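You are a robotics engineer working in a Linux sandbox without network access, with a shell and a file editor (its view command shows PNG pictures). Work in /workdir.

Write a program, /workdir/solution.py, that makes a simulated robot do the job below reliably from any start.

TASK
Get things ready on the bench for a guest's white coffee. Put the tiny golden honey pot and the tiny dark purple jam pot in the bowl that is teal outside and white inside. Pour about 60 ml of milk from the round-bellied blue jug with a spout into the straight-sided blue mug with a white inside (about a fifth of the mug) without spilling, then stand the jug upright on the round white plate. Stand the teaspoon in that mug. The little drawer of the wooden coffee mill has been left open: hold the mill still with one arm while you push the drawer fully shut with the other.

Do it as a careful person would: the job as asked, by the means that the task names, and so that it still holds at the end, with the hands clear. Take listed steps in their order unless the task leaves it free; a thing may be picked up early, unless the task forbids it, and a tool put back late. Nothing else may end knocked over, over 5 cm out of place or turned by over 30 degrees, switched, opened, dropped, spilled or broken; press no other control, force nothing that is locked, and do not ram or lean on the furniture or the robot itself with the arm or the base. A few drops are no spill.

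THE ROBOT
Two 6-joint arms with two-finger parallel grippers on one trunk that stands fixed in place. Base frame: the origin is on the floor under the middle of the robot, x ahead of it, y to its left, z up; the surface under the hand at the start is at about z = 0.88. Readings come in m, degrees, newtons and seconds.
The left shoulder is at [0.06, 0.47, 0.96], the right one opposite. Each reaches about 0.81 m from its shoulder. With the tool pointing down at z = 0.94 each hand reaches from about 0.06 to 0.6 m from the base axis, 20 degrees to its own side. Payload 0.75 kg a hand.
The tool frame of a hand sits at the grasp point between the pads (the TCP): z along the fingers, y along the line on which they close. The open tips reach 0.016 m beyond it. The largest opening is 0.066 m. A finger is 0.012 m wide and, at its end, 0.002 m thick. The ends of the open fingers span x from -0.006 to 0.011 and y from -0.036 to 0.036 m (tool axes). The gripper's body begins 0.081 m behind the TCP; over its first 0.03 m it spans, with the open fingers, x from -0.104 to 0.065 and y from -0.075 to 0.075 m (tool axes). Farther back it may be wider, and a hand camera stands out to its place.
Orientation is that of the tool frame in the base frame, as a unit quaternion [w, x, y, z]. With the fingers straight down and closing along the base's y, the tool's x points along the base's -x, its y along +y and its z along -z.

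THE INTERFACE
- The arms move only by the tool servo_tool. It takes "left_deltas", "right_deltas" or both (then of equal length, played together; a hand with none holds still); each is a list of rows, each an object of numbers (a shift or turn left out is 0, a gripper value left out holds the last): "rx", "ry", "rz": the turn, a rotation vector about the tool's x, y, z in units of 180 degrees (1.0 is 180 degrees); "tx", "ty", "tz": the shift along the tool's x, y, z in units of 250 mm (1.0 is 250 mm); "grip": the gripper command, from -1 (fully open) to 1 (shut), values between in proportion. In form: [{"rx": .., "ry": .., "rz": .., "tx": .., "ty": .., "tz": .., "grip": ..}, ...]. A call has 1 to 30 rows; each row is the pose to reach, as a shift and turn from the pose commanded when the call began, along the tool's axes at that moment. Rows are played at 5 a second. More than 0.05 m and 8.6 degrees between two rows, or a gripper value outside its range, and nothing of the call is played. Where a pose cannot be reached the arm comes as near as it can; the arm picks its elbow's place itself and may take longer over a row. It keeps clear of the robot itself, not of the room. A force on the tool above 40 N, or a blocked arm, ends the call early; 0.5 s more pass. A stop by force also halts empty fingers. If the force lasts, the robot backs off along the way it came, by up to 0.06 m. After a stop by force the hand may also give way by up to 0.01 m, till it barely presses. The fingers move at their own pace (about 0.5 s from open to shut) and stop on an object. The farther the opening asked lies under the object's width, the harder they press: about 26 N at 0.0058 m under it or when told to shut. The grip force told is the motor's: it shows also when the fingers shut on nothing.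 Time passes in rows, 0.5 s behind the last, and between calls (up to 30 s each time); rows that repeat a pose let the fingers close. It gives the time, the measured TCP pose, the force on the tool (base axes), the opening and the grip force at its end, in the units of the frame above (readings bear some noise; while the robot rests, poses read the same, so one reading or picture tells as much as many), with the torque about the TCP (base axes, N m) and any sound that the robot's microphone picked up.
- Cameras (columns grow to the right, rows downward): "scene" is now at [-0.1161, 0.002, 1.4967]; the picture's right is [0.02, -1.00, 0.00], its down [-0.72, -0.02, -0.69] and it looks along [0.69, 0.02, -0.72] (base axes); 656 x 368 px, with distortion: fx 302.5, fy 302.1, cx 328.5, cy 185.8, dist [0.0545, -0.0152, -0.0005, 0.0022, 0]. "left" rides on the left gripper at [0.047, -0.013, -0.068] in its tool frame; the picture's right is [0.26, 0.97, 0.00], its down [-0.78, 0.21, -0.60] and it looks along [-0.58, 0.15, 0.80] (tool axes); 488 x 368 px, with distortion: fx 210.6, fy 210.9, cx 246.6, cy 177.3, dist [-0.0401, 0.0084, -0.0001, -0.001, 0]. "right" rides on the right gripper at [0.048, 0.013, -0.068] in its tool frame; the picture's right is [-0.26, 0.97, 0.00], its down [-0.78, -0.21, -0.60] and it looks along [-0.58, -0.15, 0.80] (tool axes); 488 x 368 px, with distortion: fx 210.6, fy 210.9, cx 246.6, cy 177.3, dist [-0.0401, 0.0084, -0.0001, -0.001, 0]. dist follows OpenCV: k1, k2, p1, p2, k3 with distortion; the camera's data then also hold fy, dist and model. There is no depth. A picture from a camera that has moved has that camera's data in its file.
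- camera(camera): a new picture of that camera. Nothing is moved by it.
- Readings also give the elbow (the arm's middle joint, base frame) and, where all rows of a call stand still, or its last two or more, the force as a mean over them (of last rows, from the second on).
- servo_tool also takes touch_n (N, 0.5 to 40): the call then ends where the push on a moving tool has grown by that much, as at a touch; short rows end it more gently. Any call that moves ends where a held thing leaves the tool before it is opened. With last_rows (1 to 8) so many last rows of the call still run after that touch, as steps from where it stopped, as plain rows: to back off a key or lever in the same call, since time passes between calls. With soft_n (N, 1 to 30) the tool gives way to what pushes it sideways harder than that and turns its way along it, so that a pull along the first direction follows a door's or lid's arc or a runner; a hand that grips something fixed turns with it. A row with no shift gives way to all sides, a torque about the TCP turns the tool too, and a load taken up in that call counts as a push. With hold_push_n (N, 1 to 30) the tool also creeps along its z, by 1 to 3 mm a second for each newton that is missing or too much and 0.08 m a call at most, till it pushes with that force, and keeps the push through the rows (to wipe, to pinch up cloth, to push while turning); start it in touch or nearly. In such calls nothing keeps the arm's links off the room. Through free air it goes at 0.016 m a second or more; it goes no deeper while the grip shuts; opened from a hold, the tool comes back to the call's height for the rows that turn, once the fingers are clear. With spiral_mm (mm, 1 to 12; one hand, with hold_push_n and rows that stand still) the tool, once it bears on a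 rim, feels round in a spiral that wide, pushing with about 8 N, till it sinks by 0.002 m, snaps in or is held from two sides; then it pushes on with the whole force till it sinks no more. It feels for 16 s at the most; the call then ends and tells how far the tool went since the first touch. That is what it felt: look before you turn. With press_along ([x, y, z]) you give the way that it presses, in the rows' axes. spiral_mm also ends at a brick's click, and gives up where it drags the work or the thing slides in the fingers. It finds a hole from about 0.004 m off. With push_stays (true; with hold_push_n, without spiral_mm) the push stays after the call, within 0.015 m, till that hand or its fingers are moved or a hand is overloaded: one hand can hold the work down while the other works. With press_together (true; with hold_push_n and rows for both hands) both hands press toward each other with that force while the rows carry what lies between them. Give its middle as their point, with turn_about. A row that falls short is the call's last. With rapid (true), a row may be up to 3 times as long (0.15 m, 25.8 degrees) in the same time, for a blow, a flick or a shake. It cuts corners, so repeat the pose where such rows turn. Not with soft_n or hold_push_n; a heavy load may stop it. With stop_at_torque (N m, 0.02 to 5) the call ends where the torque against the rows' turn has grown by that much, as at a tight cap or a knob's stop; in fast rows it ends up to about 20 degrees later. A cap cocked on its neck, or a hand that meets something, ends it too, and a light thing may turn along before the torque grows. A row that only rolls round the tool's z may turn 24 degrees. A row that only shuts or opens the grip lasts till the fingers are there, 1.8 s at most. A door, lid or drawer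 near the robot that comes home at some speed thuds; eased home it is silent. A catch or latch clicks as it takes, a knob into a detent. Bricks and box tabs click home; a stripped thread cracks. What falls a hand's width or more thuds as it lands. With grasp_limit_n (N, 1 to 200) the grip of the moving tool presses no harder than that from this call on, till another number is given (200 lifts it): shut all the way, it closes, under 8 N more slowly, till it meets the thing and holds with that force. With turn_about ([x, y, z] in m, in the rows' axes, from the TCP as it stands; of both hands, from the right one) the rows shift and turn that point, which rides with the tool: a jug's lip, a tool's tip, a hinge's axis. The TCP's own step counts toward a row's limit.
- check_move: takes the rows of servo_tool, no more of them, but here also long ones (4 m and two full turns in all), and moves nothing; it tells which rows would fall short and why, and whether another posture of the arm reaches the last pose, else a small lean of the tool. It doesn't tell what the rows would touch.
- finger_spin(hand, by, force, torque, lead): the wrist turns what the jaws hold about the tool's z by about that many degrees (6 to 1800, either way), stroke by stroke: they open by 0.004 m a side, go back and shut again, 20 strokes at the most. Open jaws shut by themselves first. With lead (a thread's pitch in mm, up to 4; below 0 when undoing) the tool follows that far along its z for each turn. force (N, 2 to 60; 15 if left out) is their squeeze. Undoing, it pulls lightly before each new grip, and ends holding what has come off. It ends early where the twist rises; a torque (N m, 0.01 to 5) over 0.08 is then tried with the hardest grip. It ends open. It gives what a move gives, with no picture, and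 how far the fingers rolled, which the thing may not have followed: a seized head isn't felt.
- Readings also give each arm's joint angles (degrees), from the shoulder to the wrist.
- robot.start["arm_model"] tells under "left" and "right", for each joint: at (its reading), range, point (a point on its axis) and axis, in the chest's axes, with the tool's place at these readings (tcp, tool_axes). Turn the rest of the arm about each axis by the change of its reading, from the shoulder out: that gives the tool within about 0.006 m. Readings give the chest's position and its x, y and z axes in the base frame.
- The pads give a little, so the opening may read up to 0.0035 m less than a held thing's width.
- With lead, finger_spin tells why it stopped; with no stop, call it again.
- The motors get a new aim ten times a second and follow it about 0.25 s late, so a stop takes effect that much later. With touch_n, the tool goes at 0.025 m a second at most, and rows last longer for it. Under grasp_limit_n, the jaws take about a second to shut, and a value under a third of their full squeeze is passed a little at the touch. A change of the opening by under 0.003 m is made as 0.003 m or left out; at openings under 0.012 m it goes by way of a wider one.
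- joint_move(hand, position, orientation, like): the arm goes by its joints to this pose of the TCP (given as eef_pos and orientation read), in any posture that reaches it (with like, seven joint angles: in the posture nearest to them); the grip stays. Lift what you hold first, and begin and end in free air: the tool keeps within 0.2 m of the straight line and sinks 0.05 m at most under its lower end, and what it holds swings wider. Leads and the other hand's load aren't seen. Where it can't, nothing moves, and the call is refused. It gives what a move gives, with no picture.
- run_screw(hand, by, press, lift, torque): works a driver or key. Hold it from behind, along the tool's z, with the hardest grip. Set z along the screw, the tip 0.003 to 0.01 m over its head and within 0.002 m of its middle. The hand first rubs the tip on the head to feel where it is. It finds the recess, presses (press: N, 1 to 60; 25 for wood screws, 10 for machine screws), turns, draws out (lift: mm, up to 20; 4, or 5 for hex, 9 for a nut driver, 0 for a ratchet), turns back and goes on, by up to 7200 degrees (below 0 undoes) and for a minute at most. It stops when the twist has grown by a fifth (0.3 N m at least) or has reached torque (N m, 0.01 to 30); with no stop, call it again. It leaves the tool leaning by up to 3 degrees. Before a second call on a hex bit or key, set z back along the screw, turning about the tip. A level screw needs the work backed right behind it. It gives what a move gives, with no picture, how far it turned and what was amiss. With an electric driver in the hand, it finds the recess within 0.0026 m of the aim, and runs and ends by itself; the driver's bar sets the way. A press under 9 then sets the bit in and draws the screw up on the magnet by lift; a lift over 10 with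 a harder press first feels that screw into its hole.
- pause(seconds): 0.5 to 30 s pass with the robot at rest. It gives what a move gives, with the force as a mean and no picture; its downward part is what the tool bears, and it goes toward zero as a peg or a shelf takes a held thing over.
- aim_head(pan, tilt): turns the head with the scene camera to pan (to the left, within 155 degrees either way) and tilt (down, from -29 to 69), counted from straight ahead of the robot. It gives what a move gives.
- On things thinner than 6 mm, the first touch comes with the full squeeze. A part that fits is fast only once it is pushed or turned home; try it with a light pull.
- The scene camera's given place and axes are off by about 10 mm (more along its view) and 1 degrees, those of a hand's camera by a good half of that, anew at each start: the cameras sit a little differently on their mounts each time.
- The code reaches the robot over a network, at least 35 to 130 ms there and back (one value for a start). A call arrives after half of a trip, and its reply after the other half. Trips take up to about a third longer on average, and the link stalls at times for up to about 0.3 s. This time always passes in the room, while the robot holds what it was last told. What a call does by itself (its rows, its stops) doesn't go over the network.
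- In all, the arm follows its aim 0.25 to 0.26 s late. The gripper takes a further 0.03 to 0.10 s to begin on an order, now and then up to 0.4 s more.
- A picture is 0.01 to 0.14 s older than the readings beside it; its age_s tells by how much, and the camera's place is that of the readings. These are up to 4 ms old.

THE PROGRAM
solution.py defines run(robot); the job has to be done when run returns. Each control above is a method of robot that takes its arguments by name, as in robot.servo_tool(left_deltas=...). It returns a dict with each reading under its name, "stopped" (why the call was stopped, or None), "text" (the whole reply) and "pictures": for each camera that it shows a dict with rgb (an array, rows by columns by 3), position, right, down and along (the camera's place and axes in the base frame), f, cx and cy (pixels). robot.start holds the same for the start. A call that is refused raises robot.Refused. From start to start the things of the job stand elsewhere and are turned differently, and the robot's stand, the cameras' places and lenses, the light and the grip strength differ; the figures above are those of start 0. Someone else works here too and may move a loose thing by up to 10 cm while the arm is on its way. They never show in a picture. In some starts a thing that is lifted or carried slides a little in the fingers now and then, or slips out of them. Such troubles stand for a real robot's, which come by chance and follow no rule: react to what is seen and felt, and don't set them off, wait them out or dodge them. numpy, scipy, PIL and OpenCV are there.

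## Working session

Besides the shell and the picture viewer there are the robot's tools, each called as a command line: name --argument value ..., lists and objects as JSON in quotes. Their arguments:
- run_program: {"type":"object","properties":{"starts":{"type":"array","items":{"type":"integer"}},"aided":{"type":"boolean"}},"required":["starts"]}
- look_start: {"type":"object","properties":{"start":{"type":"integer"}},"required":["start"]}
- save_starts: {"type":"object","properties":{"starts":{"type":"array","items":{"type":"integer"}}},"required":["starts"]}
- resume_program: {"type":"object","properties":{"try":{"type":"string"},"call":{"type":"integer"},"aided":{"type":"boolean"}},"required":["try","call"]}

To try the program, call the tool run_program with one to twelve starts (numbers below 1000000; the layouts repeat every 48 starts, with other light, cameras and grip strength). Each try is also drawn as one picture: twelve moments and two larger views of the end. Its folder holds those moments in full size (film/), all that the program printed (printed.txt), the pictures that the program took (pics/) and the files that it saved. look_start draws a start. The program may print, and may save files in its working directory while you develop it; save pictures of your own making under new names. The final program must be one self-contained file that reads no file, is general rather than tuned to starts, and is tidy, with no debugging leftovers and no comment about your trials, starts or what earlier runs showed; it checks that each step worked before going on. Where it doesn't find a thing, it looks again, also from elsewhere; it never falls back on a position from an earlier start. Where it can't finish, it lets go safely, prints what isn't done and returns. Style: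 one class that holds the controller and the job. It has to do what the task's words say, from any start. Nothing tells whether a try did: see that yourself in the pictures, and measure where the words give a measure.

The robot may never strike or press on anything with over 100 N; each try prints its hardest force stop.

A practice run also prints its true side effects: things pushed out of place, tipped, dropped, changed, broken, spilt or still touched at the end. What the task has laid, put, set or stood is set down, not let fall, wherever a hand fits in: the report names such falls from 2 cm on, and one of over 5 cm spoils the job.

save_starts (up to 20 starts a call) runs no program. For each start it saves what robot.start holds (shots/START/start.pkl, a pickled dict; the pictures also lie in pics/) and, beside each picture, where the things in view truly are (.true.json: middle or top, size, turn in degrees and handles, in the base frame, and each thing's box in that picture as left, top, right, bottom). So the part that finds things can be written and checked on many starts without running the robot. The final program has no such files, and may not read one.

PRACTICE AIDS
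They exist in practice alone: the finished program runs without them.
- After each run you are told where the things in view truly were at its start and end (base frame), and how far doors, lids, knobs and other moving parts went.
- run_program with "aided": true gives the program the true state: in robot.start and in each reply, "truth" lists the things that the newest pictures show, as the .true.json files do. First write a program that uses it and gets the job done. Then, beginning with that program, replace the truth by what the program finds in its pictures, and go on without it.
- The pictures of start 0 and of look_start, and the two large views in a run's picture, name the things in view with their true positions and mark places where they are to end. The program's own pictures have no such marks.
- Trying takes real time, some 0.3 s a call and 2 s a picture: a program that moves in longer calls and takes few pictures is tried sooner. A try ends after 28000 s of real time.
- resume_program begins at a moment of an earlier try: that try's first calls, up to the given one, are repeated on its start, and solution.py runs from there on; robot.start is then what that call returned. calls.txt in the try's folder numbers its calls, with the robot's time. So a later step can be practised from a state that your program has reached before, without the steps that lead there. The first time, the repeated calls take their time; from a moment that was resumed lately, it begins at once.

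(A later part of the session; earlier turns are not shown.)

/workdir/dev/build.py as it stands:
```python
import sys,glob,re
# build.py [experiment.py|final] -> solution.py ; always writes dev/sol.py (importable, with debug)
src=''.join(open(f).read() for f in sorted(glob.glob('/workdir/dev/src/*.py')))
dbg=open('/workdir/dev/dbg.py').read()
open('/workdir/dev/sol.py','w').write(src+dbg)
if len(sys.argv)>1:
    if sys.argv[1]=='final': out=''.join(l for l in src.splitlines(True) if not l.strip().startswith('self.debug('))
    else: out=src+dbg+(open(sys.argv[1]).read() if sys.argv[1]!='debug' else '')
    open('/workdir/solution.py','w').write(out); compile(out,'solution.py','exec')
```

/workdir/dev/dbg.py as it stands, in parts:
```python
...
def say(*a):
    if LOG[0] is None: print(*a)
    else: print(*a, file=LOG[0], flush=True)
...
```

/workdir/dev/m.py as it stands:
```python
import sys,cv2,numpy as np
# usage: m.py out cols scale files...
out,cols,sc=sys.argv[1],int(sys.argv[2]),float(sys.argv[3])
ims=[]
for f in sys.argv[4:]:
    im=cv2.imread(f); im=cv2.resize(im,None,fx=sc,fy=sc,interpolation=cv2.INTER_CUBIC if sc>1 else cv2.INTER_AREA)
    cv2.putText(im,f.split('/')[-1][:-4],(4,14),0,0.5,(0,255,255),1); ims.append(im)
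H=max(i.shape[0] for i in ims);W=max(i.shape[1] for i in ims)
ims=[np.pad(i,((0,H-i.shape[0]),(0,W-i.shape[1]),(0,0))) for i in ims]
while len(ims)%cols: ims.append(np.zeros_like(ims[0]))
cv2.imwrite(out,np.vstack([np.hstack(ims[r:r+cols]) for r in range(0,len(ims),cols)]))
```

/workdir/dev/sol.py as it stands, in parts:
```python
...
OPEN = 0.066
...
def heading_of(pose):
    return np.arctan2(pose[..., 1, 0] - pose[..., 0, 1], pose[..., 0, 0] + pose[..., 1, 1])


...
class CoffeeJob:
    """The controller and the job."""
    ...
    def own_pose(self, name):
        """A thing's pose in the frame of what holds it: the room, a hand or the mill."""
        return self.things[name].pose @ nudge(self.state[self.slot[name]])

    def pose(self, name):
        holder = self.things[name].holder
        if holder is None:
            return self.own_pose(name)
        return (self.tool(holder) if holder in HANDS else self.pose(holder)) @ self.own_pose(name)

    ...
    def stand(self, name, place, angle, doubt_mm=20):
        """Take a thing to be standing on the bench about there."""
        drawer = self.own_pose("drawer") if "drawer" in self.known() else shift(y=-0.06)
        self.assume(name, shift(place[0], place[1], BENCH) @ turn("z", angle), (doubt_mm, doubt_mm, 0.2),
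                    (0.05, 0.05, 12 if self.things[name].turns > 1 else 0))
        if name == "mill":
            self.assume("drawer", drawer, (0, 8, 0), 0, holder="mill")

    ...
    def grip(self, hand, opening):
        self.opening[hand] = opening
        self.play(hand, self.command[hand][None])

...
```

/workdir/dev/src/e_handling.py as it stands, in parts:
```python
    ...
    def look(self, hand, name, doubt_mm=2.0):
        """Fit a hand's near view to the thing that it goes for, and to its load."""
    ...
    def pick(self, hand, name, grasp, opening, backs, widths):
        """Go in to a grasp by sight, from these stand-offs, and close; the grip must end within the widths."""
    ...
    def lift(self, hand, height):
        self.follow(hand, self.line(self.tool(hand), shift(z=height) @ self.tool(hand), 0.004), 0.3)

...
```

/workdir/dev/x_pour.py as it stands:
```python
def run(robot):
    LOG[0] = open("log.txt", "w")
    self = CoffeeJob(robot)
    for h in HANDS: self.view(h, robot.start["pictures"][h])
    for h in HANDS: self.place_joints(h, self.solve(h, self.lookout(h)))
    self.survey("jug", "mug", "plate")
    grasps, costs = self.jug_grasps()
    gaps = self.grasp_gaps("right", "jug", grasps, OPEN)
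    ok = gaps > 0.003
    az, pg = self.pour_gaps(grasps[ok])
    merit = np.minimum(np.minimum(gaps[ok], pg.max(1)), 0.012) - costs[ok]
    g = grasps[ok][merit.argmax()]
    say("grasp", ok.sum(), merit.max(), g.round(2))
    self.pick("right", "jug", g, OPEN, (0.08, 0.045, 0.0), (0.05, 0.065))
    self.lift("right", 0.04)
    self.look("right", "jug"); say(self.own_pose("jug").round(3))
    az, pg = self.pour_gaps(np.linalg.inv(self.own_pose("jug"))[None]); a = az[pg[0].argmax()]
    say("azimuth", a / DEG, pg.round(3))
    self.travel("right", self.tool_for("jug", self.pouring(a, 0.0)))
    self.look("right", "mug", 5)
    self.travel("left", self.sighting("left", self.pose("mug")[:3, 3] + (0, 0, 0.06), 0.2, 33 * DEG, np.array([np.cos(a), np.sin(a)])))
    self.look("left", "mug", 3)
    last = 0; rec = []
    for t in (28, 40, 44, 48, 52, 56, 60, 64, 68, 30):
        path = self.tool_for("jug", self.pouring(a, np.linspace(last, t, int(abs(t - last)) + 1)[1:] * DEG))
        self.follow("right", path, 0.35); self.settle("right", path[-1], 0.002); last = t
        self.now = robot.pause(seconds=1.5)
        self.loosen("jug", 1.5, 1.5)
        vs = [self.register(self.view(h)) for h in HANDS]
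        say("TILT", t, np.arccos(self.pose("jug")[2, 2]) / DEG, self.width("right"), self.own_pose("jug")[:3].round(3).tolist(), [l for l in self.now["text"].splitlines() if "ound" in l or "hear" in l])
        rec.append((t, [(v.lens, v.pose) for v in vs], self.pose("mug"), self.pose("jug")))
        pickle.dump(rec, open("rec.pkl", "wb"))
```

run_program --starts '[13,17]'

```text
start 13: the program crashed; ended at 29 s after 22 calls; force stops 0; side effects: milk jug is still touched; picture: runs/008_start13/film.png
truly, at the start (base frame, m): small honey pot middle [0.295, 0.121, 0.9], turned 99.0 degrees; bowl top [0.332, 0.336, 0.887], turned 47.0 degrees; small jam pot middle [0.397, 0.126, 0.9], turned -152.0 degrees; milk jug middle [0.261, -0.048, 0.93], turned -94.0 degrees; blue mug middle [0.385, -0.238, 0.924], turned -178.0 degrees; plate top [0.36, -0.41, 0.885], turned 0.0 degrees; coffee mill middle [0.516, -0.028, 0.978], turned -159.0 degrees; coffee mill drawer middle [0.491, 0.038, 0.921], slid to 0.06 (shut 0.0, open 0.075); teaspoon middle [0.27, -0.25, 0.887], turned -90.0 degrees; coffee mill crank middle [0.46, -0.05, 1.101], turned to 0.0 degrees (shut 0.0, open 360.0); teal breakfast bowl middle [0.332, 0.336, 0.911], turned 47.0 degrees; egg middle [0.529, 0.452, 0.91], turned 161.0 degrees; egg middle [0.544, 0.494, 0.91], turned 95.0 degrees; egg middle [0.545, 0.535, 0.91], turned 57.0 degrees; lettuce leaf middle [0.527, -0.228, 0.894], turned -92.0 degrees; plate middle [0.36, -0.41, 0.891], turned 0.0 degrees
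truly, at the end (base frame, m): small honey pot middle [0.295, 0.121, 0.9], turned 99.0 degrees; bowl top [0.332, 0.336, 0.887], turned 47.0 degrees; small jam pot middle [0.397, 0.126, 0.9], turned -152.0 degrees; milk jug middle [0.425, -0.354, 0.972], turned -81.0 degrees; blue mug middle [0.385, -0.238, 0.924], turned -178.0 degrees; plate top [0.36, -0.41, 0.885], turned 0.0 degrees; coffee mill middle [0.516, -0.028, 0.978], turned -159.0 degrees; coffee mill drawer middle [0.491, 0.038, 0.921], slid to 0.06 (shut 0.0, open 0.075); teaspoon middle [0.27, -0.25, 0.887], turned -90.0 degrees; mug top [0.404, -0.237, 0.886], turned -178.0 degrees; plate middle [0.36, -0.41, 0.891], turned 0.0 degrees; lettuce leaf middle [0.528, -0.32, 0.894], turned -89.0 degrees; lettuce leaf middle [0.529, -0.413, 0.893], turned -90.0 degrees; tray of washed lettuce middle [0.565, -0.32, 0.892], turned -90.0 degrees; lettuce leaf middle [0.527, -0.228, 0.894], turned -92.0 degrees; lettuce leaf middle [0.602, -0.32, 0.892], turned -85.0 degrees
truly, parts that move: coffee mill drawer slides from 0 (shut) to 75 (open) mm: 60 at the start, 60 to 60 on the way, 60 at the end; coffee mill crank turns from 0 (shut) to 360 (open) degrees: 0 at the start, 0 to 0 on the way, 0 at the end
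solution.py:1135: RuntimeWarning: invalid value encountered in arccos
  steepness = np.arccos(-sight[:, 2])
Traceback (most recent call last):
  File "solution.py", line 1191, in run
    self.travel("left", self.sighting("left", self.pose("mug")[:3, 3] + (0, 0, 0.06), 0.2, 33 * DEG, np.array([np.cos(a), np.sin(a)])))
    ~~~~~~~~~~~^^^^^^^^^^^^^^^^^^^^^^^^^^^^^^^^^^^^^^^^^^^^^^^^^^^^^^^^^^^^^^^^^^^^^^^^^^^^^^^^^^^^^^^^^^^^^^^^^^^^^^^^^^^^^^^^^^^^^^^^
  File "solution.py", line 993, in travel
    self.follow(hand, self.route(hand, goal, upright=load == "jug"), {None: 1.0, "jug": 0.5}.get(load, 0.75))
                      ~~~~~~~~~~^^^^^^^^^^^^^^^^^^^^^^^^^^^^^^^^^^^
  File "solution.py", line 917, in route
    raise Trouble(f"the {hand} arm has no free way")
<run_path>.Trouble: the left arm has no free way

start 17: the program crashed; ended at 24 s after 20 calls; force stops 0; side effects: none; picture: runs/008_start17/film.png
truly, at the start (base frame, m): small honey pot middle [0.243, 0.29, 0.9], turned 65.0 degrees; bowl top [0.298, 0.416, 0.887], turned -167.0 degrees; small jam pot middle [0.426, 0.229, 0.9], turned -6.0 degrees; milk jug middle [0.354, 0.067, 0.93], turned -147.0 degrees; blue mug middle [0.382, -0.095, 0.924], turned -97.0 degrees; plate top [0.344, -0.373, 0.885], turned 7.0 degrees; coffee mill middle [0.567, 0.058, 0.978], turned -37.0 degrees; coffee mill drawer middle [0.525, 0.001, 0.921], slid to 0.06 (shut 0.0, open 0.075); teaspoon middle [0.27, -0.15, 0.887], turned -90.0 degrees; mug top [0.384, -0.077, 0.886], turned -97.0 degrees; coffee mill crank middle [0.615, 0.022, 1.101], turned to 0.0 degrees (shut 0.0, open 360.0); lettuce leaf middle [0.527, -0.128, 0.894], turned -92.0 degrees; plate middle [0.344, -0.373, 0.891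], turned 7.0 degrees; teal breakfast bowl middle [0.298, 0.416, 0.911], turned -167.0 degrees; lettuce leaf middle [0.528, -0.22, 0.894], turned -89.0 degrees; orange half middle [0.531, 0.238, 0.912], turned 8.0 degrees
truly, at the end (base frame, m): small honey pot middle [0.243, 0.29, 0.9], turned 65.0 degrees; bowl top [0.298, 0.416, 0.887], turned -167.0 degrees; small jam pot middle [0.426, 0.229, 0.9], turned -6.0 degrees; milk jug middle [0.357, 0.067, 0.93], turned -147.0 degrees; blue mug middle [0.382, -0.095, 0.924], turned -97.0 degrees; plate top [0.344, -0.373, 0.885], turned 7.0 degrees; coffee mill middle [0.567, 0.058, 0.978], turned -37.0 degrees; coffee mill drawer middle [0.525, 0.001, 0.921], slid to 0.06 (shut 0.0, open 0.075); teaspoon middle [0.27, -0.15, 0.887], turned -90.0 degrees; mug top [0.384, -0.077, 0.886], turned -97.0 degrees; orange half middle [0.531, 0.238, 0.912], turned 8.0 degrees; teal breakfast bowl middle [0.298, 0.416, 0.911], turned -167.0 degrees; coffee mill crank middle [0.615, 0.022, 1.101], turned to 0.0 degrees (shut 0.0, open 360.0); lettuce leaf middle [0.527, -0.128, 0.894], turned -92.0 degrees; orange half middle [0.61, 0.238, 0.912], turned -144.0 degrees; orange half middle [0.529, 0.321, 0.912], turned -67.0 degrees
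truly, parts that move: coffee mill drawer slides from 0 (shut) to 75 (open) mm: 60 at the start, 60 to 60 on the way, 60 at the end; coffee mill crank turns from 0 (shut) to 360 (open) degrees: 0 at the start, 0 to 0 on the way, 0 at the end
Traceback (most recent call last):
  File "solution.py", line 1186, in run
    self.look("right", "jug"); say(self.own_pose("jug").round(3))
    ~~~~~~~~~^^^^^^^^^^^^^^^^
  File "solution.py", line 1044, in look
    raise Trouble(f"the {name} is not where it was")
<run_path>.Trouble: the jug is not where it was
```

```bash
cd /workdir/runs; cut -c1-260 008_start13/log.txt; ls 008_start13
```

```text
  [1] t=0.0 cpu=0 left fingers:1.00 
  [2] t=0.0 cpu=0 right fingers:1.00 
  [3] t=4.5 cpu=2 scene bowl:0.65 drawer:0.66 jug:0.92 mill:0.72 mug:0.85 plate:0.89 
  [4] t=4.5 cpu=2 left bowl:0.79 drawer:0.25 jug:1.00 mill:0.84 mug:0.79 
  [5] t=4.5 cpu=2 right drawer:0.43 mill:0.88 mug:0.87 plate:0.86 
  [6] t=4.5 cpu=5 scene honey:1.00 jam:1.00 spoon:0.82 
  [7] t=4.5 cpu=5 left honey:1.00 jam:0.89 
  [8] t=4.5 cpu=5 right jam:1.00 spoon:0.92 
  places plate=[ 364. -411.]/-0 bowl=[331. 336.]/0 mug=[ 406. -238.]/-179 jug=[263. -31.]/-94 mill=[518. -28.]/-158 drawer=[496.  28.]/-158 honey=[295. 120.]/-0 jam=[397. 126.]/0 spoon=[ 272. -299.]/-89
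grasp 73 0.00537765818834305 [[-1.    0.    0.    0.  ]
 [ 0.    1.    0.    0.  ]
 [-0.    0.   -1.    0.08]
 [ 0.    0.    0.    1.  ]]
    settle right [-0.2  0.7 -1. ] [[0.0, 0.2, 0.0, 0.1, 0.0, -0.1], [0.0, 0.0, -0.1, 0.0, 0.0, 0.0]]
  [9] t=14.4 cpu=5 right jug:0.95 plate:0.80 spoon:0.68 
    settle right [-0.2 -1.3  0.6] [[0.0, 0.2, 0.4, 0.1, -0.1, 0.1], [0.0, -0.3, -0.1, -0.2, 0.0, 0.0]]
    settle right [-0.8  0.8 -0.3] [[0.1, 0.2, -0.2, 0.1, -0.1, 0.1], [-0.1, -0.5, -0.1, -0.2, 0.1, -0.2]]
  [10] t=17.0 cpu=5 right jug:0.97 plate:0.78 spoon:0.65 
    settle right [0.  0.6 0.6] [[0.3, 0.2, 0.3, 0.2, 0.1, 0.2], [-0.1, -0.2, -0.0, -0.3, -0.1, -0.2]]
  [11] t=21.0 cpu=5 right jug:0.92 plate:0.79 GONE spoon
    settle right [ 0.1  0.3 -0. ] [[0.3, 0.2, 0.3, 0.2, 0.1, 0.2], [-0.1, -0.2, -0.0, -0.3, -0.1, -0.2]]
 t=22.1 gripped jug 0.0617 23.0
  [12] t=23.2 cpu=6 right jug:0.91 
[[-1.     0.013  0.009  0.001]
 [ 0.013  1.     0.002 -0.   ]
 [-0.009  0.002 -1.     0.086]
 [ 0.     0.     0.     1.   ]]
azimuth 280.0 [[-0.012 -0.021 -0.024 -0.024 -0.024 -0.015 -0.017 -0.012 -0.041 -0.012  0.005  0.005  0.005  0.005  0.005  0.001 -1.    -1.    -1.    -1.    -1.    -1.    -1.    -1.    -1.    -1.    -1.    -1.
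   0.005  0.001 -0.013 -0.02  -0.008  0.005  0.001 -0.004]]
    settle right [ 1.  -0.9 -0.5] [[0.3, 0.5, 0.1, 0.3, -0.1, 0.1], [-0.3, 0.4, 0.3, -0.3, 0.0, -0.1]]
  [13] t=28.9 cpu=6 right jug:0.85 spoon:0.69 
calls.txt
clutter.png
film
film.png
log.txt
ov_001_left.jpg
ov_002_right.jpg
ov_003_scene.jpg
ov_004_left.jpg
ov_005_right.jpg
ov_006_scene.jpg
ov_007_left.jpg
ov_008_right.jpg
ov_009_right.jpg
ov_010_right.jpg
ov_011_right.jpg
ov_012_right.jpg
ov_013_right.jpg
pics
printed.txt
solution.py
```

```bash
cd /workdir/runs; cut -c1-200 008_start17/log.txt | tail -22; python ../dev/m.py ../dev/v.png 4 0.5 008_start13/ov_0{09,10,11,13}* 008_start17/ov_0{09,10,11,12}*; cat 008_start17/calls.txt | cut -c1-200 | tail -14
```

```text
  [3] t=5.5 cpu=2 scene bowl:0.81 drawer:0.50 jug:0.88 mill:0.75 mug:0.95 plate:1.00 
  [4] t=5.5 cpu=2 left drawer:0.33 jug:0.84 mill:0.94 mug:0.68 
  [5] t=5.5 cpu=2 right drawer:0.33 jug:0.85 mill:0.89 mug:0.82 plate:0.93 
  [6] t=5.5 cpu=5 scene honey:1.00 jam:1.00 spoon:0.91 
  [7] t=5.5 cpu=5 left honey:0.79 jam:0.97 
  [8] t=5.5 cpu=5 right spoon:0.93 
  places plate=[ 341. -373.]/0 bowl=[302. 417.]/0 mug=[384. -76.]/-97 jug=[371.  78.]/-148 mill=[570.  58.]/-37 drawer=[535.  11.]/-37 honey=[246. 293.]/0 jam=[429. 230.]/0 spoon=[ 268. -195.]/-90
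grasp 21 0.0038044776757571374 [[ 0.87 -0.   -0.5  -0.  ]
 [-0.   -1.    0.    0.  ]
 [-0.5   0.   -0.87  0.09]
 [ 0.    0.    0.    1.  ]]
    settle right [ 0.2 -0.  -5.2] [[-0.1, 0.3, 0.0, 0.0, -0.1, -0.4], [0.0, 0.0, 0.3, 0.3, 0.0, 0.0]]
  [9] t=13.3 cpu=5 right drawer:0.66 jam:0.97 jug:1.00 mill:0.67 
    settle right [ 0.2  0.5 -1.2] [[-0.2, 0.3, -0.4, 0.2, -0.1, -0.3], [0.0, 0.3, 0.3, 0.3, 0.2, 0.0]]
    settle right [0.1 2.6 2.9] [[-0.0, 0.4, -0.4, 0.5, 0.1, -0.3], [-0.2, 0.1, -0.1, 0.3, 0.1, -0.4]]
  [10] t=17.9 cpu=5 right drawer:0.62 jam:0.93 jug:1.00 mill:0.72 
    settle right [ 1.8  0.3 -0.4] [[-0.1, 0.4, -0.7, 0.5, 0.1, -0.2], [-0.2, 0.3, -0.1, 0.0, 0.2, -0.4]]
    settle right [-1.1 -0.6  0.2] [[-0.1, 0.4, -0.7, 0.2, 0.1, -0.2], [-0.0, 0.3, -0.2, 0.0, 0.6, -0.1]]
  [11] t=20.7 cpu=5 right drawer:0.52 jug:0.95 mill:0.66 
    settle right [-1.  -0.7 -0. ] [[-0.1, 0.4, -0.7, 0.2, 0.1, -0.2], [-0.0, 0.3, -0.2, 0.0, 0.6, -0.1]]
 t=22.4 gripped jug 0.0624 22.0
  [12] t=23.6 cpu=5 right drawer:0.61 jam:0.85 jug:0.24 mill:0.41 
7 13.3 s servo_tool
8 13.4 s camera
9 14.3 s servo_tool
10 15.3 s servo_tool
11 16.2 s servo_tool
12 17.0 s servo_tool
13 17.9 s servo_tool
14 18.0 s camera
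15 18.9 s servo_tool
16 20.7 s servo_tool
17 20.8 s camera
18 22.4 s servo_tool
19 23.6 s servo_tool
20 23.7 s camera
```

View /workdir/dev/v.png

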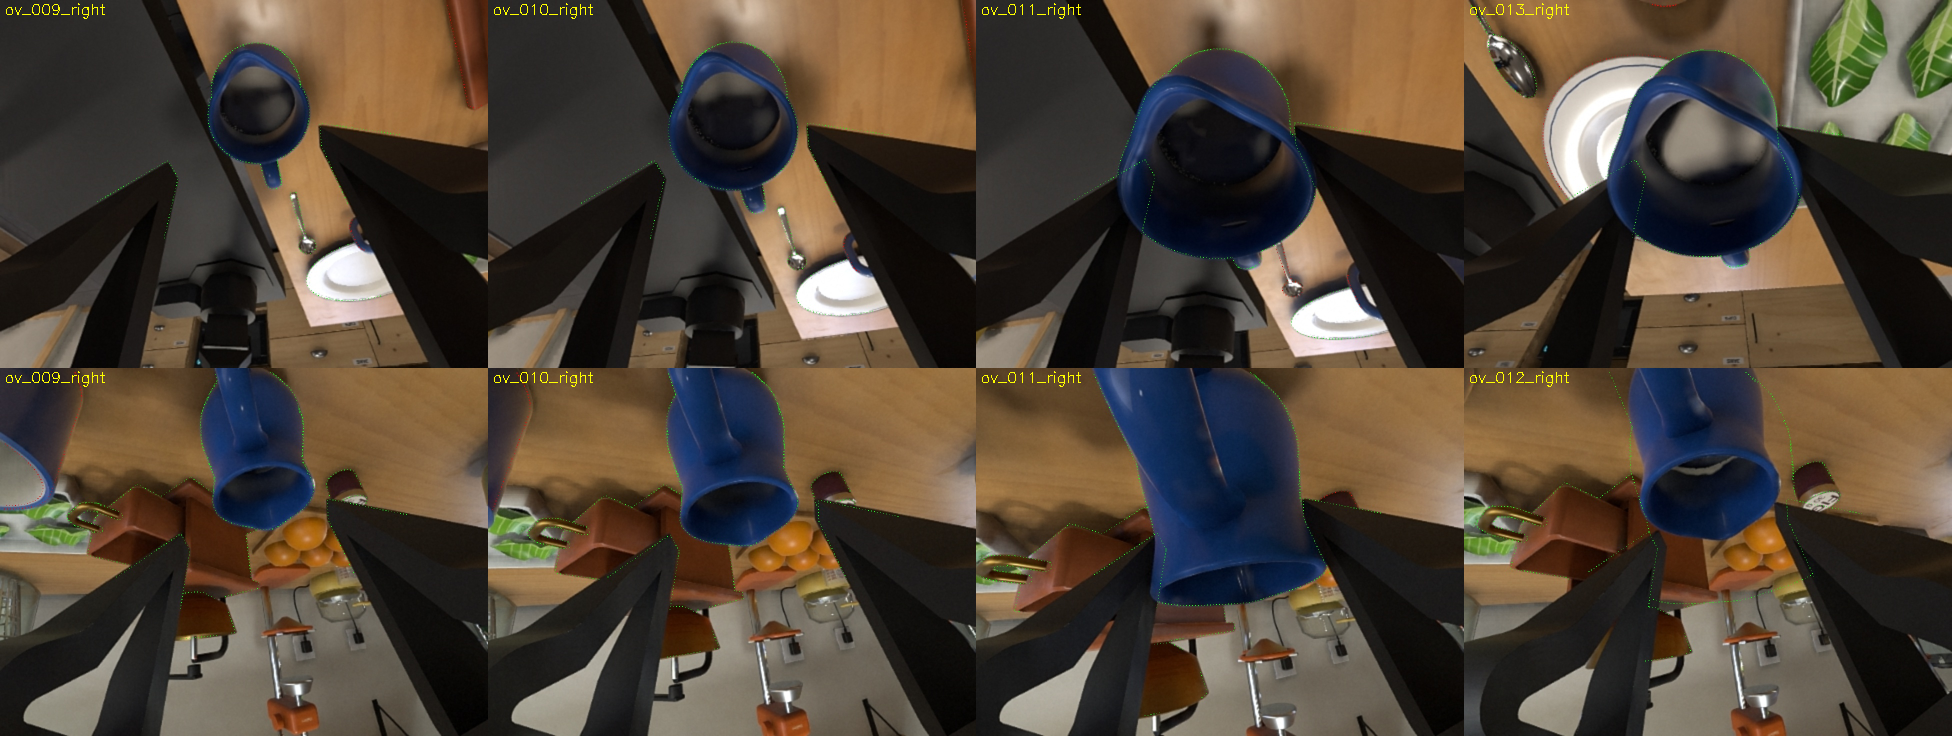

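```bash
cd /workdir/dev
python - <<'EOF'
p='src/f_job.py'; s=open(p).read()
s=s.replace("np.arccos(-sight[:, 2])","np.arccos(np.clip(-sight[:, 2], -1, 1))")
open(p,'w').write(s)
p='dbg.py'; s=open(p).read()
s+='''
class Spy:
    def __init__(s, robot): s.rb = robot; s.start = robot.start; s.Refused = robot.Refused; s.n = 0; s.rec = []
    def __getattr__(s, name):
        def call(**k):
            r = getattr(s.rb, name)(**k); s.n += 1; s.rec.append((name, k, r if name != "camera" else dict(r, pictures={c: {a: b for a, b in p.items() if a != "rgb"} for c, p in r["pictures"].items()})))
            if name != "camera":
                h = k.get("hand") or ("left" if "left_deltas" in k else "right")
                odd = [l for l in r["text"].splitlines() if not l.startswith(("time", "left_", "right_", "chest", "head pan"))]
                say(f"      #{s.n} {name[:5]} {h[0]} n={len(k.get(h + '_deltas', []))} t={r['time']} p={r[h + '_eef_pos']} w={r[h + '_width']} g={r[h + '_gripper_force']} F={r[h + '_ft_force']}", r["stopped"] or "", *odd)
            return r
        return call
'''
open(p,'w').write(s)
s=open('x_pour.py').read()
s=s.replace("    self = CoffeeJob(robot)","    robot = Spy(robot); self = CoffeeJob(robot)")
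s=s.replace('''    self.pick("right", "jug", g, OPEN, (0.08, 0.045, 0.0), (0.05, 0.065))
    self.lift("right", 0.04)
    self.look("right", "jug"); say(self.own_pose("jug").round(3))
''','''    for k in range(3):
        self.pick("right", "jug", g, OPEN, (0.07, 0.04, 0.0), (0.05, 0.065))
        was = self.pose("jug")
        try:
            self.lift("right", 0.04)
            self.look("right", "jug"); say(self.own_pose("jug").round(3)); break
        except Trouble as t:
            say("TROUBLE", t); self.grip("right", OPEN); self.stand("jug", was[:2, 3], heading_of(was), 8); self.doubted.clear()
''')
s=s.replace(''', [l for l in self.now["text"].splitlines() if "ound" in l or "hear" in l])''',")")
s=s.replace('''    self.look("right", "mug", 5)\n''','')
open('x_pour.py','w').write(s)
EOF
python build.py x_pour.py
```

```text
(no output)
```

run_program --starts '[13,17,19,32]'

```text
start 13: the program ran to its end; ended at 85 s after 72 calls; force stops 0; side effects: milk jug is still touched; picture: runs/009_start13/film.png
truly, at the start (base frame, m): small honey pot middle [0.295, 0.121, 0.9], turned 99.0 degrees; bowl top [0.332, 0.336, 0.887], turned 47.0 degrees; small jam pot middle [0.397, 0.126, 0.9], turned -152.0 degrees; milk jug middle [0.261, -0.048, 0.93], turned -94.0 degrees; blue mug middle [0.385, -0.238, 0.924], turned -178.0 degrees; plate top [0.36, -0.41, 0.885], turned 0.0 degrees; coffee mill middle [0.516, -0.028, 0.978], turned -159.0 degrees; coffee mill drawer middle [0.491, 0.038, 0.921], slid to 0.06 (shut 0.0, open 0.075); teaspoon middle [0.27, -0.25, 0.887], turned -90.0 degrees; coffee mill crank middle [0.46, -0.05, 1.101], turned to 0.0 degrees (shut 0.0, open 360.0); teal breakfast bowl middle [0.332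, 0.336, 0.911], turned 47.0 degrees; egg middle [0.529, 0.452, 0.91], turned 161.0 degrees; egg middle [0.544, 0.494, 0.91], turned 95.0 degrees; egg middle [0.545, 0.535, 0.91], turned 57.0 degrees; lettuce leaf middle [0.527, -0.228, 0.894], turned -92.0 degrees; plate middle [0.36, -0.41, 0.891], turned 0.0 degrees
truly, at the end (base frame, m): small honey pot middle [0.295, 0.121, 0.9], turned 99.0 degrees; small jam pot middle [0.397, 0.126, 0.9], turned -152.0 degrees; milk jug middle [0.426, -0.333, 0.952], turned -83.0 degrees; blue mug middle [0.39, -0.236, 0.924], turned -168.0 degrees; plate top [0.36, -0.41, 0.885], turned 0.0 degrees; coffee mill middle [0.516, -0.028, 0.978], turned -159.0 degrees; coffee mill drawer middle [0.491, 0.038, 0.921], slid to 0.06 (shut 0.0, open 0.075); teaspoon middle [0.27, -0.25, 0.887], turned -90.0 degrees; lettuce leaf middle [0.528, -0.32, 0.894], turned -89.0 degrees; plate middle [0.36, -0.41, 0.891], turned 0.0 degrees; coffee mill crank middle [0.46, -0.05, 1.101], turned to 0.0 degrees (shut 0.0, open 360.0); lettuce leaf middle [0.527, -0.228, 0.894], turned -92.0 degrees; lettuce leaf middle [0.529, -0.413, 0.893], turned -90.0 degrees; tray of washed lettuce middle [0.565, -0.32, 0.892], turned -90.0 degrees; lettuce leaf middle [0.602, -0.32, 0.892], turned -85.0 degrees; lettuce leaf middle [0.602, -0.228, 0.892], turned -82.0 degrees
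truly, parts that move: coffee mill drawer slides from 0 (shut) to 75 (open) mm: 60 at the start, 60 to 60 on the way, 60 at the end; coffee mill crank turns from 0 (shut) to 360 (open) degrees: 0 at the start, 0 to 0 on the way, 0 at the end

start 17: the program crashed; ended at 42 s after 30 calls; force stops 1, the hardest at 40 N; side effects: milk jug is still touched; picture: runs/009_start17/film.png
truly, at the start (base frame, m): small honey pot middle [0.243, 0.29, 0.9], turned 65.0 degrees; bowl top [0.298, 0.416, 0.887], turned -167.0 degrees; small jam pot middle [0.426, 0.229, 0.9], turned -6.0 degrees; milk jug middle [0.354, 0.067, 0.93], turned -147.0 degrees; blue mug middle [0.382, -0.095, 0.924], turned -97.0 degrees; plate top [0.344, -0.373, 0.885], turned 7.0 degrees; coffee mill middle [0.567, 0.058, 0.978], turned -37.0 degrees; coffee mill drawer middle [0.525, 0.001, 0.921], slid to 0.06 (shut 0.0, open 0.075); teaspoon middle [0.27, -0.15, 0.887], turned -90.0 degrees; mug top [0.384, -0.077, 0.886], turned -97.0 degrees; coffee mill crank middle [0.615, 0.022, 1.101], turned to 0.0 degrees (shut 0.0, open 360.0); lettuce leaf middle [0.527, -0.128, 0.894], turned -92.0 degrees; plate middle [0.344, -0.373, 0.891], turned 7.0 degrees; teal breakfast bowl middle [0.298, 0.416, 0.911], turned -167.0 degrees; lettuce leaf middle [0.528, -0.22, 0.894], turned -89.0 degrees; orange half middle [0.531, 0.238, 0.912], turned 8.0 degrees
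truly, at the end (base frame, m): small honey pot middle [0.243, 0.29, 0.9], turned 65.0 degrees; bowl top [0.298, 0.416, 0.887], turned -167.0 degrees; small jam pot middle [0.426, 0.229, 0.9], turned -6.0 degrees; milk jug middle [0.436, -0.166, 0.975], turned -62.0 degrees; blue mug middle [0.382, -0.095, 0.924], turned -97.0 degrees; plate top [0.344, -0.373, 0.885], turned 7.0 degrees; coffee mill middle [0.567, 0.058, 0.978], turned -37.0 degrees; coffee mill drawer middle [0.525, 0.001, 0.921], slid to 0.06 (shut 0.0, open 0.075); teaspoon middle [0.27, -0.15, 0.887], turned -90.0 degrees; lettuce leaf middle [0.527, -0.128, 0.894], turned -92.0 degrees; lettuce leaf middle [0.528, -0.22, 0.894], turned -89.0 degrees; tray of washed lettuce middle [0.565, -0.22, 0.892], turned -90.0 degrees; lettuce leaf middle [0.602, -0.128, 0.892], turned -82.0 degrees; lettuce leaf middle [0.602, -0.22, 0.892], turned -85.0 degrees; lettuce leaf middle [0.529, -0.313, 0.893], turned -90.0 degrees; coffee mill crank middle [0.615, 0.022, 1.101], turned to 0.0 degrees (shut 0.0, open 360.0)
truly, parts that move: coffee mill drawer slides from 0 (shut) to 75 (open) mm: 60 at the start, 60 to 60 on the way, 60 at the end; coffee mill crank turns from 0 (shut) to 360 (open) degrees: 0 at the start, 0 to 0 on the way, 0 at the end
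Traceback (most recent call last):
  File "solution.py", line 1212, in run
    self.follow("right", path, 0.35); self.settle("right", path[-1], 0.002); last = t
    ~~~~~~~~~~~^^^^^^^^^^^^^^^^^^^^^
  File "solution.py", line 971, in follow
    self.play(hand, np.array([np.interp(marks, efforts, joint) for joint in commands.T]).T)
    ~~~~~~~~~^^^^^^^^^^^^^^^^^^^^^^^^^^^^^^^^^^^^^^^^^^^^^^^^^^^^^^^^^^^^^^^^^^^^^^^^^^^^^^
  File "solution.py", line 948, in play
    raise Trouble(f"the {hand} arm was stopped: {stopped}")
<run_path>.Trouble: the right arm was stopped: stopped in row 5 (right hand): the force on the tool passed its limit at 40 N (the readings are from after the stop) (hand on the other arm); the commanded pose is now the measured one

start 19: the program crashed; ended at 39 s after 27 calls; force stops 1, the hardest at 40 N; side effects: milk jug is still touched; picture: runs/009_start19/film.png
truly, at the start (base frame, m): small honey pot middle [0.296, 0.29, 0.9], turned -49.0 degrees; bowl top [0.335, 0.453, 0.887], turned 148.0 degrees; small jam pot middle [0.337, 0.099, 0.9], turned -54.0 degrees; milk jug middle [0.333, -0.006, 0.93], turned -175.0 degrees; blue mug middle [0.361, -0.13, 0.924], turned 180.0 degrees; plate top [0.328, -0.388, 0.885], turned 80.0 degrees; coffee mill middle [0.516, 0.048, 0.978], turned -114.0 degrees; coffee mill drawer middle [0.452, 0.077, 0.921], slid to 0.06 (shut 0.0, open 0.075); teaspoon middle [0.27, -0.15, 0.887], turned -90.0 degrees; mug top [0.38, -0.13, 0.886], turned 180.0 degrees; coffee mill crank middle [0.491, -0.007, 1.101], turned to 0.0 degrees (shut 0.0, open 360.0); lettuce leaf middle [0.527, -0.128, 0.894], turned -92.0 degrees; orange half middle [0.531, 0.238, 0.912], turned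 8.0 degrees; lettuce leaf middle [0.528, -0.22, 0.894], turned -89.0 degrees; plate middle [0.328, -0.388, 0.891], turned 80.0 degrees; orange half middle [0.529, 0.321, 0.912], turned -67.0 degrees
truly, at the end (base frame, m): small honey pot middle [0.296, 0.29, 0.9], turned -49.0 degrees; bowl top [0.335, 0.453, 0.887], turned 148.0 degrees; small jam pot middle [0.337, 0.099, 0.9], turned -54.0 degrees; milk jug middle [0.437, -0.222, 0.977], turned -64.0 degrees; blue mug middle [0.361, -0.13, 0.924], turned 180.0 degrees; plate top [0.328, -0.388, 0.885], turned 80.0 degrees; coffee mill middle [0.516, 0.048, 0.978], turned -114.0 degrees; coffee mill drawer middle [0.452, 0.077, 0.921], slid to 0.06 (shut 0.0, open 0.075); teaspoon middle [0.27, -0.15, 0.887], turned -90.0 degrees; lettuce leaf middle [0.528, -0.22, 0.894], turned -89.0 degrees; lettuce leaf middle [0.527, -0.128, 0.894], turned -92.0 degrees; coffee mill crank middle [0.491, -0.007, 1.101], turned to 0.0 degrees (shut 0.0, open 360.0); tray of washed lettuce middle [0.565, -0.22, 0.892], turned -90.0 degrees; lettuce leaf middle [0.529, -0.313, 0.893], turned -90.0 degrees; lettuce leaf middle [0.602, -0.22, 0.892], turned -85.0 degrees; lettuce leaf middle [0.602, -0.128, 0.892], turned -82.0 degrees
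truly, parts that move: coffee mill drawer slides from 0 (shut) to 75 (open) mm: 60 at the start, 60 to 60 on the way, 60 at the end; coffee mill crank turns from 0 (shut) to 360 (open) degrees: 0 at the start, 0 to 0 on the way, 0 at the end
Traceback (most recent call last):
  File "solution.py", line 1212, in run
    self.follow("right", path, 0.35); self.settle("right", path[-1], 0.002); last = t
                                      ~~~~~~~~~~~^^^^^^^^^^^^^^^^^^^^^^^^^^
  File "solution.py", line 982, in settle
    self.follow(hand, goal[None])
    ~~~~~~~~~~~^^^^^^^^^^^^^^^^^^
  File "solution.py", line 971, in follow
    self.play(hand, np.array([np.interp(marks, efforts, joint) for joint in commands.T]).T)
    ~~~~~~~~~^^^^^^^^^^^^^^^^^^^^^^^^^^^^^^^^^^^^^^^^^^^^^^^^^^^^^^^^^^^^^^^^^^^^^^^^^^^^^^
  File "solution.py", line 948, in play
    raise Trouble(f"the {hand} arm was stopped: {stopped}")
<run_path>.Trouble: the right arm was stopped: stopped in row 1 (right hand): the force on the tool passed its limit at 40 N (the readings are from after the stop) (hand on the other arm); the commanded pose is now the measured one

start 32: the program crashed; ended at 49 s after 49 calls; force stops 0; side effects: none; picture: runs/009_start32/film.png
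truly, at the start (base frame, m): small honey pot middle [0.347, 0.198, 0.9], turned 117.0 degrees; bowl top [0.362, 0.406, 0.887], turned 163.0 degrees; small jam pot middle [0.417, 0.177, 0.9], turned -20.0 degrees; milk jug middle [0.311, 0.078, 0.93], turned -99.0 degrees; blue mug middle [0.411, -0.13, 0.924], turned 180.0 degrees; plate top [0.384, -0.426, 0.885], turned 95.0 degrees; coffee mill middle [0.561, 0.062, 0.978], turned -92.0 degrees; coffee mill drawer middle [0.49, 0.065, 0.921], slid to 0.06 (shut 0.0, open 0.075); teaspoon middle [0.314, -0.12, 0.887], turned 82.0 degrees; mug top [0.43, -0.13, 0.886], turned 180.0 degrees; coffee mill crank middle [0.559, 0.002, 1.101], turned to 0.0 degrees (shut 0.0, open 360.0); teal breakfast bowl middle [0.362, 0.406, 0.911], turned 163.0 degrees; orange half middle [0.581, 0.238, 0.912], turned 8.0 degrees; orange half middle [0.579, 0.321, 0.912], turned -67.0 degrees; lettuce leaf middle [0.577, -0.128, 0.894], turned -92.0 degrees; lettuce leaf middle [0.578, -0.22, 0.894], turned -89.0 degrees
truly, at the end (base frame, m): small honey pot middle [0.348, 0.203, 0.9], turned 113.0 degrees; bowl top [0.362, 0.406, 0.887], turned 163.0 degrees; small jam pot middle [0.417, 0.177, 0.9], turned -20.0 degrees; milk jug middle [0.322, 0.132, 0.93], turned -100.0 degrees; blue mug middle [0.411, -0.13, 0.924], turned 180.0 degrees; plate top [0.384, -0.426, 0.885], turned 95.0 degrees; coffee mill middle [0.561, 0.062, 0.978], turned -92.0 degrees; coffee mill drawer middle [0.49, 0.065, 0.921], slid to 0.06 (shut 0.0, open 0.075); teaspoon middle [0.314, -0.12, 0.887], turned 82.0 degrees; mug top [0.43, -0.13, 0.886], turned 180.0 degrees; teal breakfast bowl middle [0.362, 0.406, 0.911], turned 163.0 degrees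; orange half middle [0.581, 0.238, 0.912], turned 8.0 degrees; coffee mill crank middle [0.559, 0.002, 1.101], turned to 0.0 degrees (shut 0.0, open 360.0); orange half middle [0.579, 0.321, 0.912], turned -67.0 degrees; fruit board middle [0.62, 0.32, 0.887], turned -90.0 degrees; orange half middle [0.66, 0.238, 0.912], turned -144.0 degrees
truly, parts that move: coffee mill drawer slides from 0 (shut) to 75 (open) mm: 60 at the start, 60 to 60 on the way, 60 at the end; coffee mill crank turns from 0 (shut) to 360 (open) degrees: 0 at the start, 0 to 0 on the way, 0 at the end
Traceback (most recent call last):
  File "solution.py", line 1197, in run
    self.pick("right", "jug", g, OPEN, (0.07, 0.04, 0.0), (0.05, 0.065))
    ~~~~~~~~~^^^^^^^^^^^^^^^^^^^^^^^^^^^^^^^^^^^^^^^^^^^^^^^^^^^^^^^^^^^
  File "solution.py", line 1085, in pick
    self.settle(hand, self.pose(name) @ grasp, 0.002)
    ~~~~~~~~~~~^^^^^^^^^^^^^^^^^^^^^^^^^^^^^^^^^^^^^^
  File "solution.py", line 982, in settle
    self.follow(hand, goal[None])
    ~~~~~~~~~~~^^^^^^^^^^^^^^^^^^
  File "solution.py", line 954, in follow
    raise Trouble(f"the {hand} arm does not reach")
<run_path>.Trouble: the right arm does not reach
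```

```bash
cd /workdir/runs; for s in 13 17 19 32; do echo == $s; grep -E "TILT|TROUBLE|gripped|azimuth|ound|hear" 009_start$s/log.txt | cut -c1-220; done; grep -A8 gripped 009_start17/log.txt | cut -c1-250
```

```text
== 13
 t=20.5 gripped jug 0.063 23.0
azimuth 280.0 [[-0.012 -0.023 -0.024 -0.024 -0.023 -0.015 -0.017 -0.012 -0.039 -0.011  0.005  0.005  0.005  0.005  0.005  0.002 -1.    -1.    -1.    -1.    -1.    -1.    -1.    -1.    -1.    -1.    -1.    -1.
TILT 28 27.714921126934843 0.0627 [[-1.0, 0.01, 0.01, 0.005], [0.01, 1.0, 0.005, -0.002], [-0.01, 0.005, -1.0, 0.085]]
TILT 40 40.780539990033056 0.0627 [[-0.999, 0.013, 0.031, 0.006], [0.013, 1.0, 0.005, -0.002], [-0.031, 0.005, -1.0, 0.086]]
TILT 44 45.38679669994881 0.0624 [[-0.999, 0.016, 0.052, 0.007], [0.016, 1.0, 0.003, -0.001], [-0.052, 0.004, -0.999, 0.085]]
TILT 48 48.92771862339015 0.062 [[-0.998, 0.021, 0.066, 0.008], [0.022, 1.0, 0.005, 0.0], [-0.066, 0.006, -0.998, 0.085]]
TILT 52 52.111875725732105 0.0614 [[-0.997, 0.019, 0.071, 0.008], [0.019, 1.0, 0.002, -0.0], [-0.07, 0.003, -0.998, 0.082]]
TILT 56 55.212260446091015 0.0607 [[-0.997, 0.025, 0.079, 0.008], [0.026, 1.0, 0.006, -0.0], [-0.079, 0.008, -0.997, 0.081]]
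TILT 60 55.750302811529764 0.0607 [[-0.996, 0.021, 0.089, 0.008], [0.022, 1.0, 0.01, -0.0], [-0.088, 0.012, -0.996, 0.081]]
TILT 64 56.17733215666736 0.0607 [[-0.995, 0.015, 0.096, 0.008], [0.017, 1.0, 0.017, -0.0], [-0.096, 0.019, -0.995, 0.082]]
TILT 68 56.69196942019481 0.0607 [[-0.995, 0.012, 0.101, 0.007], [0.014, 1.0, 0.019, -0.0], [-0.1, 0.02, -0.995, 0.082]]
TILT 30 17.83214235885701 0.0564 [[-0.997, 0.013, 0.079, 0.01], [0.016, 0.999, 0.041, -0.002], [-0.078, 0.042, -0.996, 0.082]]
== 17
 t=20.5 gripped jug 0.0612 21.5
azimuth 300.0 [[-1.    -1.    -1.    -1.    -1.    -1.    -1.    -1.    -1.    -1.    -1.    -1.    -1.    -1.     0.005  0.005  0.005  0.004 -1.    -1.    -1.    -1.    -1.    -1.    -1.    -1.    -1.    -1.
TILT 28 30.612923224107362 0.0578 [[0.856, 0.008, -0.517, 0.038], [0.016, -1.0, 0.012, -0.001], [-0.517, -0.019, -0.856, 0.077]]
== 19
 t=19.6 gripped jug 0.0635 22.3
azimuth 300.0 [[-1.    -1.    -1.    -1.    -1.    -1.    -1.    -1.    -1.    -1.    -1.     0.003  0.005  0.005  0.005  0.002 -0.009 -1.    -1.    -1.    -1.    -1.    -1.    -1.    -1.    -1.    -1.    -1.
== 32
 t=23.6 gripped jug 0.0616 23.7
TROUBLE the jug is not where it was
 t=34.9 gripped jug 0.0616 24.5
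TROUBLE the jug is not where it was
 t=20.5 gripped jug 0.0612 21.5
      #17 servo r n=3 t=21.7 p=[0.3665, 0.0842, 1.0023] w=0.061 g=21.1 F=[-14.3, -31.3, -11.6]  right joints allow a turn about the tool's z of: [140.0, -210.0]
  [12] t=21.7 cpu=6 right drawer:0.58 jam:0.89 jug:0.90 mill:0.43 
[[ 0.878  0.017 -0.478  0.042]
 [ 0.022 -1.     0.005 -0.001]
 [-0.477 -0.015 -0.879  0.074]
 [ 0.     0.     0.     1.   ]]
azimuth 300.0 [[-1.    -1.    -1.    -1.    -1.    -1.    -1.    -1.    -1.    -1.    -1.    -1.    -1.    -1.     0.005  0.005  0.005  0.004 -1.    -1.    -1.    -1.    -1.    -1.    -1.    -1.    -1.    -1.
  -1.    -1.     0.005  0.001 -0.008 -1.    -1.    -1.   ]]
```

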